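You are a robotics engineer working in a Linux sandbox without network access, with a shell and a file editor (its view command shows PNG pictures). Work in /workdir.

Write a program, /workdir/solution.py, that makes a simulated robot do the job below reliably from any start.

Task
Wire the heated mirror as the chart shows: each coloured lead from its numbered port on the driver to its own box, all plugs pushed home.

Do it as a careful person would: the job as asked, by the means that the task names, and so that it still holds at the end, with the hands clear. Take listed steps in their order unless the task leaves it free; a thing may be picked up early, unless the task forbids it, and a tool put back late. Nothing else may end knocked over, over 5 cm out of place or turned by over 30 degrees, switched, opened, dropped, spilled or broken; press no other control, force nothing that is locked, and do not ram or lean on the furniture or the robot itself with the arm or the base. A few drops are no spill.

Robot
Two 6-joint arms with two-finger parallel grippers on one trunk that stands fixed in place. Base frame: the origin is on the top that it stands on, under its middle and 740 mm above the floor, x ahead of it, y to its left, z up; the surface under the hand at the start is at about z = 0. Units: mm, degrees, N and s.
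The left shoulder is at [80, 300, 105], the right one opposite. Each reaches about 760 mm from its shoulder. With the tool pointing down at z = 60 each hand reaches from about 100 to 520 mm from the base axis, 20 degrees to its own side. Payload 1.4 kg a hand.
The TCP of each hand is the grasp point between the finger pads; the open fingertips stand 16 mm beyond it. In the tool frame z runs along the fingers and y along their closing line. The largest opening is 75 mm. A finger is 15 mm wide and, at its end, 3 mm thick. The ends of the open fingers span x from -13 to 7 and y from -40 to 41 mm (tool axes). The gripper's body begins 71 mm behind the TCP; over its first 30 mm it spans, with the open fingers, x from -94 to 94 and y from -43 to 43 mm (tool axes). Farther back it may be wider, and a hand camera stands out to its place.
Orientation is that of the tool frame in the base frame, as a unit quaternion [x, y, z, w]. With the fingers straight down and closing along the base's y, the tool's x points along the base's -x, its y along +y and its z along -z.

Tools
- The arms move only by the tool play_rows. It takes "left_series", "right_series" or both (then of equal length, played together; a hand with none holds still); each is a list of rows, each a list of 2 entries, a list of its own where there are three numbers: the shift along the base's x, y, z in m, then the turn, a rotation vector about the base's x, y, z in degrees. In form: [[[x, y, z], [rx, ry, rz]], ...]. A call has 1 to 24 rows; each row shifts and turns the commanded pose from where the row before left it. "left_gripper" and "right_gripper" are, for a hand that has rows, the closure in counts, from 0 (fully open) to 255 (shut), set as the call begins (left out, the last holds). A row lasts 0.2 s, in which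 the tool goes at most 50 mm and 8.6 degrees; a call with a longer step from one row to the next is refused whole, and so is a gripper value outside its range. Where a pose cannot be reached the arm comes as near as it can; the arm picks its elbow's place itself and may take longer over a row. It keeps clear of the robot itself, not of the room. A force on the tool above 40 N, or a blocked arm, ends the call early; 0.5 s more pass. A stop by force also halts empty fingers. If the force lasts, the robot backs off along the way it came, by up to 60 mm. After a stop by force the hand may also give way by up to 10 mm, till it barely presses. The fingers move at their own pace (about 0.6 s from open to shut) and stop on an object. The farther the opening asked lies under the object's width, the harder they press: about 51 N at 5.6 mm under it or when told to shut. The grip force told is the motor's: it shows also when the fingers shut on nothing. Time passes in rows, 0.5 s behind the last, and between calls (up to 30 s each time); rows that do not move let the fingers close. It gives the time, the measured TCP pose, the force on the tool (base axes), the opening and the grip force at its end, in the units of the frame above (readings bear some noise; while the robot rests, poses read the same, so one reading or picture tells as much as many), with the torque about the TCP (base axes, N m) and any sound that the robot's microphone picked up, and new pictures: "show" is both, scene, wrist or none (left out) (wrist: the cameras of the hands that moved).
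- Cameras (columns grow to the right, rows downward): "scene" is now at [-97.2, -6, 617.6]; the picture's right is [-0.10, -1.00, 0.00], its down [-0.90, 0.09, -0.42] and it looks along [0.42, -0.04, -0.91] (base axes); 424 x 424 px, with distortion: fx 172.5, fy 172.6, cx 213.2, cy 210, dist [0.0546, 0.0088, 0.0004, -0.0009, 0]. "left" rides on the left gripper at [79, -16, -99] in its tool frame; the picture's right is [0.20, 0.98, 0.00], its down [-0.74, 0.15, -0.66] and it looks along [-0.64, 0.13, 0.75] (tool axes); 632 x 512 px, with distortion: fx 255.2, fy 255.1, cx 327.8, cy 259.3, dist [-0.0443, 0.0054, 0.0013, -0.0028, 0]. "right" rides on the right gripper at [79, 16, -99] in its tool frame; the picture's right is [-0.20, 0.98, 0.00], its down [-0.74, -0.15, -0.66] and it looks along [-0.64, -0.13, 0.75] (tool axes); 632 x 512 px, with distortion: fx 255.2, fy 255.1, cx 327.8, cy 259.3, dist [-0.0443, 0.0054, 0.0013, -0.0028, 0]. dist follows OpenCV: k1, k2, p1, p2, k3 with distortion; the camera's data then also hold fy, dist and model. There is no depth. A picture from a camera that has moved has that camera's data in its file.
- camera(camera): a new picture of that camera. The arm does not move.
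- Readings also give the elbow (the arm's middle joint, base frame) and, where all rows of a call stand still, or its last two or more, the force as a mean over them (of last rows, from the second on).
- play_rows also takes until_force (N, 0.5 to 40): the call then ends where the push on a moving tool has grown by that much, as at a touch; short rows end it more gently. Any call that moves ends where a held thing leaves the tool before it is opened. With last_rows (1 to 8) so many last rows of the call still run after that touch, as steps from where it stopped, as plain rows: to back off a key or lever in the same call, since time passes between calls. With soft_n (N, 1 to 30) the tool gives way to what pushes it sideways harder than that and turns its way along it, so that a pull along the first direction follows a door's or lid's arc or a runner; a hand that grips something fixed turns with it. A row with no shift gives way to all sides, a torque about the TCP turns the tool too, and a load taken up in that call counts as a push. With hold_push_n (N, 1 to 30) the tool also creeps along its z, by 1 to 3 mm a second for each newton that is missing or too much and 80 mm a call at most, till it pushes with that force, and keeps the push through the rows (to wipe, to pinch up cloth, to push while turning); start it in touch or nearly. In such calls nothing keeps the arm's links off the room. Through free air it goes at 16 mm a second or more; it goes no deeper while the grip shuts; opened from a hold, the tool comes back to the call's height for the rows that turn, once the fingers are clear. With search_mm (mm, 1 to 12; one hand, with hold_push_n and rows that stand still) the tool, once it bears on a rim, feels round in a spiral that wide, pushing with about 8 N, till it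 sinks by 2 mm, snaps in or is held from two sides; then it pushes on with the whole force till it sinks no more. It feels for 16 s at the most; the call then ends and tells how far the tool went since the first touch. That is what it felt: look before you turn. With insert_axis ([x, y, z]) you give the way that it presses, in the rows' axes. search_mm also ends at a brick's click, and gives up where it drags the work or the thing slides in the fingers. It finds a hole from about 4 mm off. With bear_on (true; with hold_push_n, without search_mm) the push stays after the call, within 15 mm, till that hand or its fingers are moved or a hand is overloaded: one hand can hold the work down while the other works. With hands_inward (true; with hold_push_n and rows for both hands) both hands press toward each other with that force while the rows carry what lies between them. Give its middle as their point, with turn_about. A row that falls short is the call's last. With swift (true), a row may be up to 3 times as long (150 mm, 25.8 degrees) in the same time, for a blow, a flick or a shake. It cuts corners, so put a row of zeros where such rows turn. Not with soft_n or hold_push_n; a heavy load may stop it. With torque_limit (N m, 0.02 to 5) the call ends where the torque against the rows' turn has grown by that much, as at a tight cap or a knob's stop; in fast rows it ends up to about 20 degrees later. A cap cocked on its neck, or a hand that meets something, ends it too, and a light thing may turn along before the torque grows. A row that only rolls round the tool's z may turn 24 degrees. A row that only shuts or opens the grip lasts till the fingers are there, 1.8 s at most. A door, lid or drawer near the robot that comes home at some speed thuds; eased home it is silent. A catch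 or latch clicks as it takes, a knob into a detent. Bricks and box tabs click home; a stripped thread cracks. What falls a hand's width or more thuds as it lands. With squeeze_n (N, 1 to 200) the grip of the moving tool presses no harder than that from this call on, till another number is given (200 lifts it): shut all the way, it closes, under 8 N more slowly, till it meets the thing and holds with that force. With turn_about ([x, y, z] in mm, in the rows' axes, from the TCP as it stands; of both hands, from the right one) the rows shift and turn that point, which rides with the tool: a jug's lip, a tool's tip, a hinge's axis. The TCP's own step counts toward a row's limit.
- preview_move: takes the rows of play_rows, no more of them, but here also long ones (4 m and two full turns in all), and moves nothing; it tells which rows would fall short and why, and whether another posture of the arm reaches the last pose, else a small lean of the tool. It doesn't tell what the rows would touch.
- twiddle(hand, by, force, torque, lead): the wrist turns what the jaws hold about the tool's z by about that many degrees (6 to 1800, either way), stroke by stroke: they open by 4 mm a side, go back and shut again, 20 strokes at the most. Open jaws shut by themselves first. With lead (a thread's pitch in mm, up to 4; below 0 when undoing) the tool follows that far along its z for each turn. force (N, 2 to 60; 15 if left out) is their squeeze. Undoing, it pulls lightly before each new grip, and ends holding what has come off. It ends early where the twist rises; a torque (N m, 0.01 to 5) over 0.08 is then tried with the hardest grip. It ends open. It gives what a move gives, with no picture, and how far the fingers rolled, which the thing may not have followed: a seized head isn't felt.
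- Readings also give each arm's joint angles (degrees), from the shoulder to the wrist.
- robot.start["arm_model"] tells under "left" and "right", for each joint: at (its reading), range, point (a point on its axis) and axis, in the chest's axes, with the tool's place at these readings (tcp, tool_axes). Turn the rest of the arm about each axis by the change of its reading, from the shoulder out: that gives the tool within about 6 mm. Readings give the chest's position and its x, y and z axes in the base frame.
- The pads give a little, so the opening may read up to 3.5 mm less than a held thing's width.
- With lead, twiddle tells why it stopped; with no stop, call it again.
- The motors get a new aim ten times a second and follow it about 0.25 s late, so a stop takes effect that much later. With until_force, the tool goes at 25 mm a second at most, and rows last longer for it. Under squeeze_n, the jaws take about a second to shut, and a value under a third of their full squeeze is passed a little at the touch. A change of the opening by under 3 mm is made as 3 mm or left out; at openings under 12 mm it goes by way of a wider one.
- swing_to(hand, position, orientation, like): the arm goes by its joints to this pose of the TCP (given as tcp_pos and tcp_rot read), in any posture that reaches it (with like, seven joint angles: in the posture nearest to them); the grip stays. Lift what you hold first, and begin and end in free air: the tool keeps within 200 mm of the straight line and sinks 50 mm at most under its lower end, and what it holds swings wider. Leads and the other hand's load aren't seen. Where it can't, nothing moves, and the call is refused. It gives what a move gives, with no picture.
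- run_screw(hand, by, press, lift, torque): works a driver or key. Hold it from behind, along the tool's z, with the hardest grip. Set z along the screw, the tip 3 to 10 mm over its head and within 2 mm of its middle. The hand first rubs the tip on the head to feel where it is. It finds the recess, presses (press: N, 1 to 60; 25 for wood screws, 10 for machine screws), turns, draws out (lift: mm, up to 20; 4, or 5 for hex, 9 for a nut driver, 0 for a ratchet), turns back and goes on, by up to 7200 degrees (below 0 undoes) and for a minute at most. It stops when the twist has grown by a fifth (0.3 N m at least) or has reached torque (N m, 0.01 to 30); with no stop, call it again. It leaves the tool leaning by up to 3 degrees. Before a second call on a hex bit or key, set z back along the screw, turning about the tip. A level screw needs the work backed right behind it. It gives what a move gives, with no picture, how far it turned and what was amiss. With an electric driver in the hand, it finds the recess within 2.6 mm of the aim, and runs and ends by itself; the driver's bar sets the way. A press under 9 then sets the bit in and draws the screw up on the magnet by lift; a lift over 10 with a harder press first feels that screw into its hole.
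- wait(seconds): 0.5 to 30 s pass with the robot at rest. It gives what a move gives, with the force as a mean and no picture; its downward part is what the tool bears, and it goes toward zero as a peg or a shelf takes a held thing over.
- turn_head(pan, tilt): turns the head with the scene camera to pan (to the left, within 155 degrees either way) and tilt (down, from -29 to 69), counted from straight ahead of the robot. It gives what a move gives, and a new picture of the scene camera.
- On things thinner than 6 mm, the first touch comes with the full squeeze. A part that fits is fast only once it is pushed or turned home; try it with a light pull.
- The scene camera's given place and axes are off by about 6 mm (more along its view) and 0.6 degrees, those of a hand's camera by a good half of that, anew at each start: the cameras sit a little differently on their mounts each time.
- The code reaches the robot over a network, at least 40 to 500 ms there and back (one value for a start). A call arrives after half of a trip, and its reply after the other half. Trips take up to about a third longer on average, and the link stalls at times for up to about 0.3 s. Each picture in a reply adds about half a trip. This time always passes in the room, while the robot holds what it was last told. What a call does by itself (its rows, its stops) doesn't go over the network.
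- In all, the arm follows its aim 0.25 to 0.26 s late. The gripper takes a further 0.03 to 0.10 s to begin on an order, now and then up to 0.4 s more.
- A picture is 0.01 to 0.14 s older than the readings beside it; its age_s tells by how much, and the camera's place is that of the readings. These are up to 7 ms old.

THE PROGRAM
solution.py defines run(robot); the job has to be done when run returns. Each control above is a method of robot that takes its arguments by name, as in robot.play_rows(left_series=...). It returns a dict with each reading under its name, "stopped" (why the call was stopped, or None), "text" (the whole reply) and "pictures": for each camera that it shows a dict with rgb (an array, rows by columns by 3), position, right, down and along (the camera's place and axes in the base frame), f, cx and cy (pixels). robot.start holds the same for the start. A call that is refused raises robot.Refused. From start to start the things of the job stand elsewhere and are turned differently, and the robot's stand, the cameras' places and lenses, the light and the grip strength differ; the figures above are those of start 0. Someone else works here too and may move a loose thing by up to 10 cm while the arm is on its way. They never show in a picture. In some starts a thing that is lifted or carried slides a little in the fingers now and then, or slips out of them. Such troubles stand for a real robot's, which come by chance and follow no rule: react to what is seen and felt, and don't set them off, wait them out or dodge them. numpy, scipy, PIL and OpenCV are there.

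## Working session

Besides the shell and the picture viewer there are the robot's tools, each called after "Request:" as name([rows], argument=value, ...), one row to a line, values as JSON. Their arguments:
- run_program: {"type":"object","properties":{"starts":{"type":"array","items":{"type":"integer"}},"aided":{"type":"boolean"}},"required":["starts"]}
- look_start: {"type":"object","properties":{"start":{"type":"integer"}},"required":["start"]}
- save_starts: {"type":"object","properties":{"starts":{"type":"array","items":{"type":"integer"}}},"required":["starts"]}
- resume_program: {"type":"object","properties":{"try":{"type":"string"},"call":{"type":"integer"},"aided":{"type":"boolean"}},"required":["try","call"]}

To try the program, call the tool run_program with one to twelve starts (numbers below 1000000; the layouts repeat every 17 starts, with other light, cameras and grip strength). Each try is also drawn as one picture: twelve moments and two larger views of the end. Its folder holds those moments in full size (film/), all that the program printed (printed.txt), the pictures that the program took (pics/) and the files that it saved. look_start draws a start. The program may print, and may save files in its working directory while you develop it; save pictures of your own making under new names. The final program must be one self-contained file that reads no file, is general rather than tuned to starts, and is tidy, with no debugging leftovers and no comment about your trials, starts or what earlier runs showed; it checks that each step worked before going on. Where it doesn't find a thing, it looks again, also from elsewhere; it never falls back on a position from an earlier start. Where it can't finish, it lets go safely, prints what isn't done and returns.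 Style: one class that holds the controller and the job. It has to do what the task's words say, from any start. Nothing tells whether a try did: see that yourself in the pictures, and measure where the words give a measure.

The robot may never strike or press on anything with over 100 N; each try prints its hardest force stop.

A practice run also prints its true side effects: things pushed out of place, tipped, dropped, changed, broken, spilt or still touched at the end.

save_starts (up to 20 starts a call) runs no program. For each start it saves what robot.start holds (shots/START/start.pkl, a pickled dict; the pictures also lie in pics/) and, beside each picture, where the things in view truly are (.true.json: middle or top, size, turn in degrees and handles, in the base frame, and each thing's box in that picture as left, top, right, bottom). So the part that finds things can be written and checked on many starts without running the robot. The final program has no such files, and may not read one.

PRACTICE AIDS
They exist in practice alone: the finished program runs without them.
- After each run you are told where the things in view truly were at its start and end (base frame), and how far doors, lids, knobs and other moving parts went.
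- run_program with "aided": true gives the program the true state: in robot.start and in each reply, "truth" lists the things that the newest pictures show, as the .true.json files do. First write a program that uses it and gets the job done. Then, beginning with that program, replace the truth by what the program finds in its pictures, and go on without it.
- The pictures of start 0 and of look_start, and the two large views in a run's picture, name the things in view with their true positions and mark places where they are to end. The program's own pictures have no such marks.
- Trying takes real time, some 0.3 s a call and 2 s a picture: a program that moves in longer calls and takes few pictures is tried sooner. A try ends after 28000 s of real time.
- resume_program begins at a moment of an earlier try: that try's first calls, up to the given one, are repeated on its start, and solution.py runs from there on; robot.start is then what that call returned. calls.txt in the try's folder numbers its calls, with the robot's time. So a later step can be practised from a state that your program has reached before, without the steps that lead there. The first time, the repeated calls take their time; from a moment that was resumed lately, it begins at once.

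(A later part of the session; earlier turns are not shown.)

View /workdir/v/a.png

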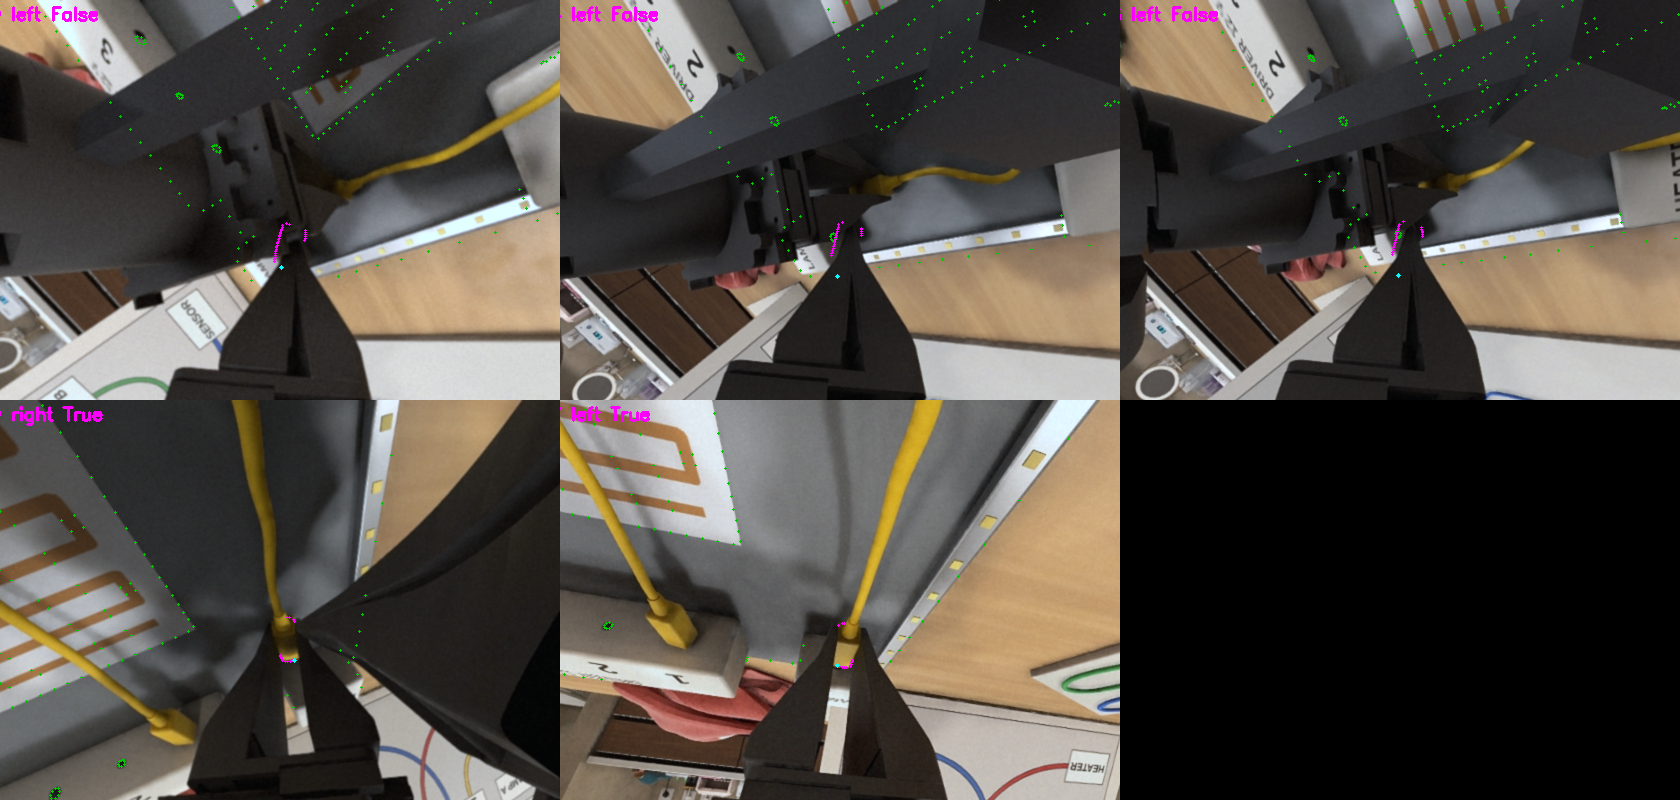

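```bash
cd /workdir && wc -l part_a.py part_b.py dev.py && cat mk.sh
```

```text
   694 part_a.py
  1101 part_b.py
   124 dev.py
  1919 total
#!/bin/bash
cat part_a.py part_b.py dev.py "$@" > solution.py
python3 -c "import ast;ast.parse(open('solution.py').read())"
```

```bash
cd /workdir && sed -n 1,420p part_b.py
```

```text
# ---------------------------------------------------------------- planning

def grip_on(forward, tilt):
    """The tool in the frame of a plug that it holds, with the pin pointing away from the camera or toward it."""
    return (shifted(-4.5, 0, 2.2 - BODY[2]) @ turned(z=0 if forward else 180) @ turned(y=180 - tilt)
            @ shifted(*-FINGERTIP))


GRIPS = [SimpleNamespace(hand=hand, forward=forward, pose=grip_on(forward, tilt), cost=cost) for hand in SIDES
         for forward, tilt, cost in ((True, 20, 0.0), (False, 0, 0.1), (False, -20, 0.25), (False, 15, 0.2),
                                     (True, 30, 0.5), (True, 5, 0.5), (False, -32, 0.7))]
# Points on the slightly opened fingers and on the gripper's body, in the tool's frame.
GRIPPER_POINTS = np.array([(x, side * y, z) for side in (1, -1) for back, front, y, z in (
    (-5, 3, 16, 16), (-17, 7, 19, 0), (-29, 8, 21, -13), (-40, 8, 28, -30)) for x in (back, front)]
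    + [(side * x, y, z) for side in (1, -1) for y in (-43, -22, 0, 22, 43)
       for x, z in ((60, -71), (94, -71), (94, -86), (94, -101))])
# Poses on the glass in which a plug may be laid, and the cells of the map of what lies there.
SPOTS = np.array([flat_pose(x, y, GLASS_Z + BODY[2], heading) for x in range(-110, 11, 15)
                  for y in range(-150, 151, 15) for heading in range(0, 360, 12)])
CELL = 3.0
CELLS = np.dstack(np.broadcast_arrays(*np.ogrid[-180:180:CELL, -240:240:CELL], GLASS_Z + 2))
# Where on the glass the free hand may hold the mirror down, and how it may stand there.
BRACE_POINTS = np.array([(x, y, GLASS_Z) for x in range(-110, 51, 40) for y in range(-160, 161, 40)])
BRACE_STANCES = np.array([turned(y=-lean) @ turned(z=roll) @ turned(y=180) @ shifted(*-FINGERTIP)
                          for lean in (-12, 0, 15, 30) for roll in (0, -45, 45, -90, 90)])
LEANS = (0, 10, -10, 20, -20, 30, -30, 42, -42)
PIN_ROOT = (BODY[0] + 6, 0, 0)
FIRM_PUSH = 30
# Try after try at a socket: how far beside the hole's middle the pin aims, and the forces of the pushes.
TRIES = ((0, (14, 20, 26)), (0, (16, 22, 30)), (1.4, (16, 24, 33)), (-1.4, (16, 24, 33)), (0, (16, 28, 33)))
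# The pin aims this far above the hole's middle, as it sinks a little under a push.
AIM_ABOVE = 1.3
# How far a plug is rocked, up and down, under a hard push.
ROCKING = 4.5
# The part of its cord's bend by which a plug that was laid down turns back.
SPRING_BACK = 0.55
# What a grip costs more for each time it came to nothing, and how many such times it takes till the cord is used.
FUMBLE_COST, FUMBLES_ALLOWED = 0.7, 3


def seat_of(name):
    """The pose of a plug that is home in this socket, in the mirror's frame."""
    return socket_pose(name) @ shifted(-BODY[0] - 0.3)


def box_distance(points):
    outside = np.maximum(np.maximum(BOXES[:, 0] - points[..., None, :], points[..., None, :] - BOXES[:, 1]), 0)
    return norm(outside, axis=-1).min((-2, -1))


def cell_distance(taken, points):
    """How near each set of points comes to the taken cells of the map."""
    distance = CELL * np.minimum(cv2.distanceTransform((~taken).astype(np.uint8), cv2.DIST_L2, 5), 100)
    index = np.clip(np.round((points - CELLS[0, 0])[..., :2] / CELL).astype(int), 0, np.array(taken.shape) - 1)
    return distance[index[..., 0], index[..., 1]].min(-1)


def shortfall(value, wanted):
    return np.maximum(wanted - value, 0)


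def holding_force(push, touch=1.0):
    """The force with which the free hand keeps the mirror from sliding under a push: down and against it."""
    return (9 * touch + 0.55 * norm(push, axis=-1, keepdims=True)) * [0, 0, -1] - 0.42 * push


def winding_costs(joints, plugs, middle):
    """For each grip and each count of turns of its wrist, a cost at those plugs' poses that do not have that count.

    A plug that is moved at one count keeps within half a turn of the middle heading, so its cord gets no loop.
    """
    headings = middle + wrapped(heading_of(plugs[:, :3, 0].T) - middle)
    turns = joints[..., 0] + joints[..., 5] + [[0 if grip.forward else 180] for grip in GRIPS] - headings
    return 3.0 * (np.round(turns / 360)[:, None] != [[-1], [0], [1]])


def push_aims(push, shares, nods):
    """The aims of a hand that pushes with these shares of its force and nods round the pin's root.

    They lead the soft arm by just so much that the wrist stays as it is.
    """
    tools = tool_pose(push.hand, push.joints) @ shifted(*push.point) @ spun(1, nods) @ shifted(*-push.point)
    aims = tool_pose(push.hand, loaded(push.hand, joints_for(push.hand, tools), push.point, np.outer(shares, push.force)))
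    aims[:, :3, 3] += np.outer(shares, 6 * push.force / norm(push.force))
    return list(aims)


def brace_aims(push, joints, shares, touches):
    """The aims of the other hand, which holds against that push from these joint angles."""
    force = holding_force(np.outer(shares, push.force), np.array(touches)[:, None])
    return list(tool_pose(OTHER[push.hand], loaded(OTHER[push.hand], joints, FINGERTIP, force)))


def rows_along(path):
    return [[((b[:3, 3] - a[:3, 3]) / 1000).tolist(), turn_of(b @ inv(a)).tolist()] for a, b in zip(path, path[1:])]


# ---------------------------------------------------------------- the job

OPEN, SHUT = 160, 255
TRAVEL_Z, CARRY_Z = 115.0, 84.0
CORD_LENGTH = 400.0
HELD_DOUBT = (3, 1, 3, 1, 5, 2)
# Blur makes a held plug look nearer and raises its nose, by this much.
SIGHT_OFFSETS = (1.8, 1.2)
REST = [[0, 0, 0], [0, 0, 0]]
TIME_ALLOWED = 5000.0


class Setback(Exception):
    """A step that did not work out."""


def cheapest(moves):
    return min(moves, key=lambda move: move.cost)


class MirrorWirer:
    def __init__(self, robot):
        self.robot = robot
        self.state = robot.start
        self.sounds = ''
        # Learnt as the job goes: how far each arm's six joints are off their readings; the mirror's x, y, heading.
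        self.estimate = np.zeros(15)
        self.covariance = np.diag([2, 2, 2, 3, 3, 3.5] * 2 + [15, 15, 3]) ** 2
        self.residual = {hand: np.eye(4) for hand in SIDES}
        self.tool_in_camera = {}
        self.held = None
        self.wiring = {}
        self.order = list(COLOURS)
        self.origins = {}
        self.last_seen = {}
        self.seated = {}
        self.snapped = set()
        self.hanging = {}
        self.endings = {}
        self.laid = []
        self.spent_braces = []
        self.failures = Counter()
        self.fumbles = Counter()
        self.tows = 0
        self.cords = {colour: np.zeros(CELLS.shape[:2], bool) for colour in COLOURS}

    # ---- readings and beliefs

    def call(self, name, **arguments):
        try:
            reply = getattr(self.robot, name)(**arguments)
        except self.robot.Refused as refusal:
            raise Setback(f'{name} was refused: {refusal}') from None
        if 'time' in reply:
            self.state = reply
        self.sounds += str(reply.get('heard') or '')
        return reply

    @property
    def mirror(self):
        return flat_pose(*self.estimate[12:14], 0, self.estimate[14])

    def offsets(self, hand, estimate=None):
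        return (self.estimate if estimate is None else estimate)[slice(0, 6) if hand == 'left' else slice(6, 12)]

    def read_pose(self, hand):
        return frame(Rotation.from_quat(self.state[hand + '_tcp_rot']).as_matrix(), self.state[hand + '_tcp_pos'])

    def read_joints(self, hand):
        return joints_for(hand, self.read_pose(hand))

    def gap(self, hand):
        return self.state[hand + '_finger_gap']

    def tool(self, hand):
        """Where the tool is believed to be."""
        return tool_pose(hand, self.read_joints(hand) + self.offsets(hand)) @ self.residual[hand]

    def joints(self, hand, poses):
        """The joint readings at which the tool is believed to be at these poses."""
        return joints_for(hand, poses @ inv(self.residual[hand])) - self.offsets(hand)

    def on_glass(self, point, margin=0.0):
        return (np.abs(moved(inv(self.mirror), (*point[:2], 0))[:2]) < np.add(GLASS_HALF, margin)).all()

    # ---- moving

    def route(self, hand, goals, pace):
        """Readings that take the tool through these poses: straight where they lie near, else by the joints."""
        path = [self.read_pose(hand)]
        for goal in goals:
            start, end = joints_for(hand, path[-1]), self.joints(hand, goal)
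            if room_in(end).min() < -5:
                raise Setback(f'the {hand} arm cannot reach its goal')
            trial = tool_pose(hand, np.linspace(start, end, 9))
            count = 1 + int(8 * max(max(norm(b[:3, 3] - a[:3, 3]) / pace, norm(turn_of(b @ inv(a))) / 7)
                                    for a, b in zip(trial, trial[1:])))
            poses = tool_pose(hand, np.linspace(start, end, count + 1))
            line = np.linspace(path[-1][:3, 3], poses[-1, :3, 3], count + 1)
            straight = slice(0 if norm((line[-1] - line[0])[:2]) < 80 else 2, 3)
            poses[:, straight, 3] = line[:, straight]
            path += list(poses[1:])
        return path

    def play(self, hand, rows, closure=None):
        options = {} if closure is None else {hand + '_gripper': closure}
        for first in range(0, len(rows), 24):
            if self.call('play_rows', **{hand + '_series': rows[first:first + 24]}, **options)['stopped']:
                raise Setback(f'the {hand} hand was stopped: {self.state["stopped"]}')

    def go(self, hand, *goals, pace=30.0, closure=None):
        path = self.route(hand, goals, pace)
        self.play(hand, rows_along(path), closure)
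        if norm((self.read_pose(hand) - path[-1])[:3, 3]) > 35:
            raise Setback(f'the {hand} hand did not arrive')

    def haul(self, hand, goals):
        """Goes through these poses in short stretches. If something holds the hand back, it returns the way it came."""
        path = self.route(hand, goals, 22.0)
        for first in range(0, len(path) - 1, 3):
            passed = path[:first + 4]
            self.play(hand, rows_along(passed[first:]))
            if norm((self.read_pose(hand) - passed[-1])[:3, 3]) > 20:
                self.play(hand, rows_along(passed[::-1]))
                return False
        return True

    def within_reach(self, paths):
        """Whether the robot can follow these paths, given by hand, without coming too near itself."""
        reply = self.call('preview_move', **{hand + '_series': rows_along(path) for hand, path in paths.items()})
        return 'fall short' not in reply['text']

    def sketch(self, hand, goals, count):
        """So many readings along the route through these poses."""
        path = self.route(hand, goals, 30.0)
        return [path[index] for index in np.linspace(0, len(path) - 1, count).astype(int)]

    def eased(self, hand, pose, height=0.0):
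        """The pose, leaning outward just as far as the arm needs to reach it.

        Given a height, it is also lifted to that and taken clear of the arm's base.
        """
        heading = heading_of(pose[:3, 3] - arm_base(hand))
        poses = turned(z=heading) @ spun(1, -np.arange(0, 61, 3)) @ turned(z=-heading) @ pose
        poses[:, :3, 3] = (*pose[:2, 3], max(pose[2, 3], height))
        if height:
            poses[:, :3, 3] += np.outer(1.5 * shortfall(body_clearance(hand, poses), 25), turned(z=heading)[:3, 0])
        return poses[np.argmax(np.minimum(room_in(self.joints(hand, poses))[:, :5].min(1), 3))]

    def arch(self, hand, goal, height=TRAVEL_Z):
        """Up, across and down again."""
        return self.eased(hand, self.tool(hand), height), self.eased(hand, goal, height), self.eased(hand, goal)

    def travel(self, hand, goal, **options):
        self.park(OTHER[hand])
        self.go(hand, *self.arch(hand, goal), **options)

    def park(self, hand):
        goal = flat_pose(*arm_base(hand)[:2], 150, 75 * SIDES[hand]) @ shifted(250) @ turned(y=170)
        if norm(self.tool(hand)[:3, 3] - goal[:3, 3]) > 40:
            self.go(hand, *self.arch(hand, goal, CARRY_Z + 10), pace=40.0)

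    def work_fingers(self, hand, closure):
        self.play(hand, [REST] * 3, closure)

    # ---- looking

    def picture(self, camera):
        return make_view(self.call('camera', camera=camera)['pictures'][camera])

    def look(self, hand, spreads=(13,)):
        """A picture from the hand, with the camera's pose.

        The mirror is sought within each of the spreads in turn; where it is seen, the beliefs are corrected.
        """
        view, camera = self.picture(hand), self.tool_in_camera[hand] @ inv(self.tool(hand))
        view.blinds = [solid for side in SIDES for solid in gripper_solids(camera @ self.tool(side), self.gap(side))]
        view.registered = False
        for spread in spreads:
            view.fit = fit_mirror(view, camera @ self.mirror, spread)
            surprise = norm((inv(view.fit.pose) - inv(camera @ self.mirror))[:3] @ self.tool_in_camera[hand][:, 3])
            least = 0.52 if surprise < 3 else 0.66
            view.registered = view.fit.good > 50 + min(2 * surprise, 50) and view.fit.share > least
            if view.registered and view.fit.share > least + 0.08:
                break
        if view.registered:
            self.learn(hand, view.fit)
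        view.camera = self.tool(hand) @ inv(self.tool_in_camera[hand])
        if view.registered:
            self.map_cords(view)
            view.blinds += box_solids(inv(view.camera) @ self.mirror)
        return view

    def look_at_mirror(self, hand):
        """A picture that ought to show the mirror. If it does not, the head looks whether that has been moved."""
        view, believed = self.look(hand, (13, 39)), (self.estimate.copy(), self.covariance.copy())
        if not view.registered and self.spot_mirror_in(self.head_view(0, 58)):
            view = self.look(hand, (39,))
            if not view.registered:
                self.estimate, self.covariance = believed
        return view

    def learn(self, hand, fit):
        """A Kalman step with the tool's pose as seen against the mirror."""
        seen, joints = inv(fit.pose) @ self.tool_in_camera[hand], self.read_joints(hand)

        def miss(estimate):
            mirror = flat_pose(*estimate[12:14], 0, estimate[14])
            expected = inv(mirror) @ tool_pose(hand, joints + self.offsets(hand, estimate))
            return np.r_[seen[:3, 3] - expected[:3, 3], turn_of(seen @ inv(expected))]

        error = miss(self.estimate)
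        slopes = np.array([error - miss(self.estimate + step / 10) for step in np.eye(15)]).T * 10
        lever = np.block([[np.eye(3), np.cross(np.eye(3), seen[:3, 3]).T], [np.zeros((3, 3)), np.degrees(np.eye(3))]])
        sight_noise = 2 * lever @ fit.covariance @ lever.T
        noise = sight_noise + np.diag([1.5, 1.5, 1.5, 0.4, 0.4, 0.4]) ** 2
        if error @ inv(slopes @ self.covariance @ slopes.T + noise) @ error > 30:
            self.covariance[12:, 12:] += np.diag([30, 30, 8]) ** 2
        weight = inv(slopes @ self.covariance @ slopes.T + noise)
        gain = self.covariance @ slopes.T @ weight
        self.estimate = self.estimate + gain @ error
        self.covariance += np.diag([0.02] * 12 + [0.2, 0.2, 0.05]) ** 2 - gain @ slopes @ self.covariance
        flaw = sight_noise @ weight @ error
        seen = frame((turned(*-flaw[3:]) @ seen)[:3, :3], seen[:3, 3] - flaw[:3])
        self.residual[hand] = inv(tool_pose(hand, joints + self.offsets(hand))) @ self.mirror @ seen

    def map_cords(self, view):
        """Notes which cells of the glass in view have a lead on them."""
        cells, pose = CELLS.reshape(-1, 3), inv(view.camera) @ self.mirror
        points, eye = moved(pose, cells), inv(pose)[:3, 3]
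        pixels = project(view, points)
        seen = ((pixels > 2) & (pixels < np.array(view.rgb.shape[1::-1]) - 3)).all(1) & (points[:, 2] > 30)
        seen &= (norm(points, axis=1) < 2 * eye[2]) & ~hidden(view.blinds, points, np.zeros(3))
        for colour in COLOURS:
            if not (self.held and self.held.colour == colour):
                self.cords[colour].reshape(-1)[seen] = sample(colour_mask(view, colour), pixels)[seen] > 0.4

    def overlook(self, point):
        """Looks down on a point of the table, with the hand that is out already if that is near enough."""
        on_glass = self.on_glass(point)
        point = 0.75 * point[:2] + 0.25 * self.mirror[:2, 3] if on_glass else point[:2]
        hand = min(SIDES, key=lambda hand: norm(point - arm_base(hand)[:2])
                   + 0.15 * norm(point - self.tool(hand)[:2, 3]))
        way = point - arm_base(hand)[:2]
        above = flat_pose(*arm_base(hand)[:2], 140, heading_of(way)) @ shifted(np.clip(norm(way), 190, 430))
        self.travel(hand, above @ turned(y=180), closure=OPEN)
        return self.look_at_mirror(hand) if on_glass else self.look(hand)

    def head_view(self, pan, tilt):
        return make_view(self.call('turn_head', pan=pan, tilt=tilt)['pictures']['scene'])

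    def spot_mirror_in(self, scene):
        place, score = spot_mirror(scene)
        if score > 0.3:
            self.estimate[12:] = place
            self.covariance[12:, 12:] += np.diag([15, 15, 3]) ** 2
        return score > 0.3

    def scene_views(self):
        """Pictures from the head, turned another way each time, with the arms out of the way."""
        for hand in SIDES:
            self.park(hand)
        for pan, tilt in ((0, 58), (20, 50), (-15, 50), (35, 62), (0, 40), (-35, 62), (10, 66), (30, 40)):
            yield self.head_view(pan, tilt)

    def find_mirror(self):
        """Spots the mirror from the head, then measures it, and where each camera sits, from the hands."""
        for scene in self.scene_views():
            if self.spot_mirror_in(scene) and all(self.calibrate(hand) for hand in SIDES):
                return scene
        raise Setback('the mirror was not found')

    def calibrate(self, hand):
        for x, y in ((-20, 50), (-50, 90), (10, 20)):
            point = moved(self.mirror, (x, SIDES[hand] * y, 130))
            self.travel(hand, flat_pose(*point, heading_of(point - arm_base(hand))) @ turned(y=180), closure=0)
            if hand not in self.tool_in_camera:
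                view = self.picture(hand)
                fit = fit_fingers(view, inv(view.pose) @ self.read_pose(hand), self.gap(hand))
                if fit.share < 0.75:
                    continue
                self.tool_in_camera[hand] = fit.pose
            if self.look(hand, (39,)).registered:
                return True
        return False

    def find_wiring(self):
        """Reads the chart till two pictures agree."""
        readings = []
        for scene in self.scene_views():
            reading = read_chart(scene)
            if reading and reading in readings:
                self.wiring = reading
                return
            readings.append(reading)
        raise Setback('the chart could not be read')

    # ---- finding plugs

    def grounds(self, view, pixel):
        """What may be under a plug at this pixel: a box, the glass, or a board or the wooden table."""
        high, low = (on_plane(view, view.camera, pixel, z + BODY[2])[0] for z in (BOX_TOP, GLASS_Z))
        boxes = [(BOX_TOP, 1.0)] if box_distance(moved(inv(self.mirror), [high])) < BODY[2] + 1 else []
        if self.on_glass(low, 6):
            return boxes + [(GLASS_Z, 0.5)]
        ring = sample(view.rgb, project(view, moved(inv(view.camera), low + 22 * np.roll(ROUND, -1, 1))), 1.0)
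        return boxes + [(BOARD_Z * np.mean(ring[:, 0] < 1.3 * ring[:, 2]), 1.5)]

    def depth_in(self, view, colour, name):
        """How far short of home a plug of this colour sits in a socket; None if the picture shows none there."""
        seat = inv(view.camera) @ self.mirror @ seat_of(name)
        fits = [fit_plug(view, colour, seat @ shifted(x) @ turned(x=roll), (3, 1, 1.5, 12, 5, 3))
                for x, roll in product((0, -6), (0, 20, -20))]
        fit = max(fits, key=lambda fit: fit.good)
        if fit.share < 0.5 or plug_likeness(view, colour, fit.pose, 1)[0] < -0.25:
            return None
        eye, nose = inv(seat)[:3, 3], moved(inv(seat) @ fit.pose, (BODY[0], 0, 0))
        nose += (eye - nose) * nose[2] / (nose[2] - eye[2])
        return BODY[0] - nose[0] if abs(nose[1]) < 3 else None

    def loose_in(self, view, colour):
```

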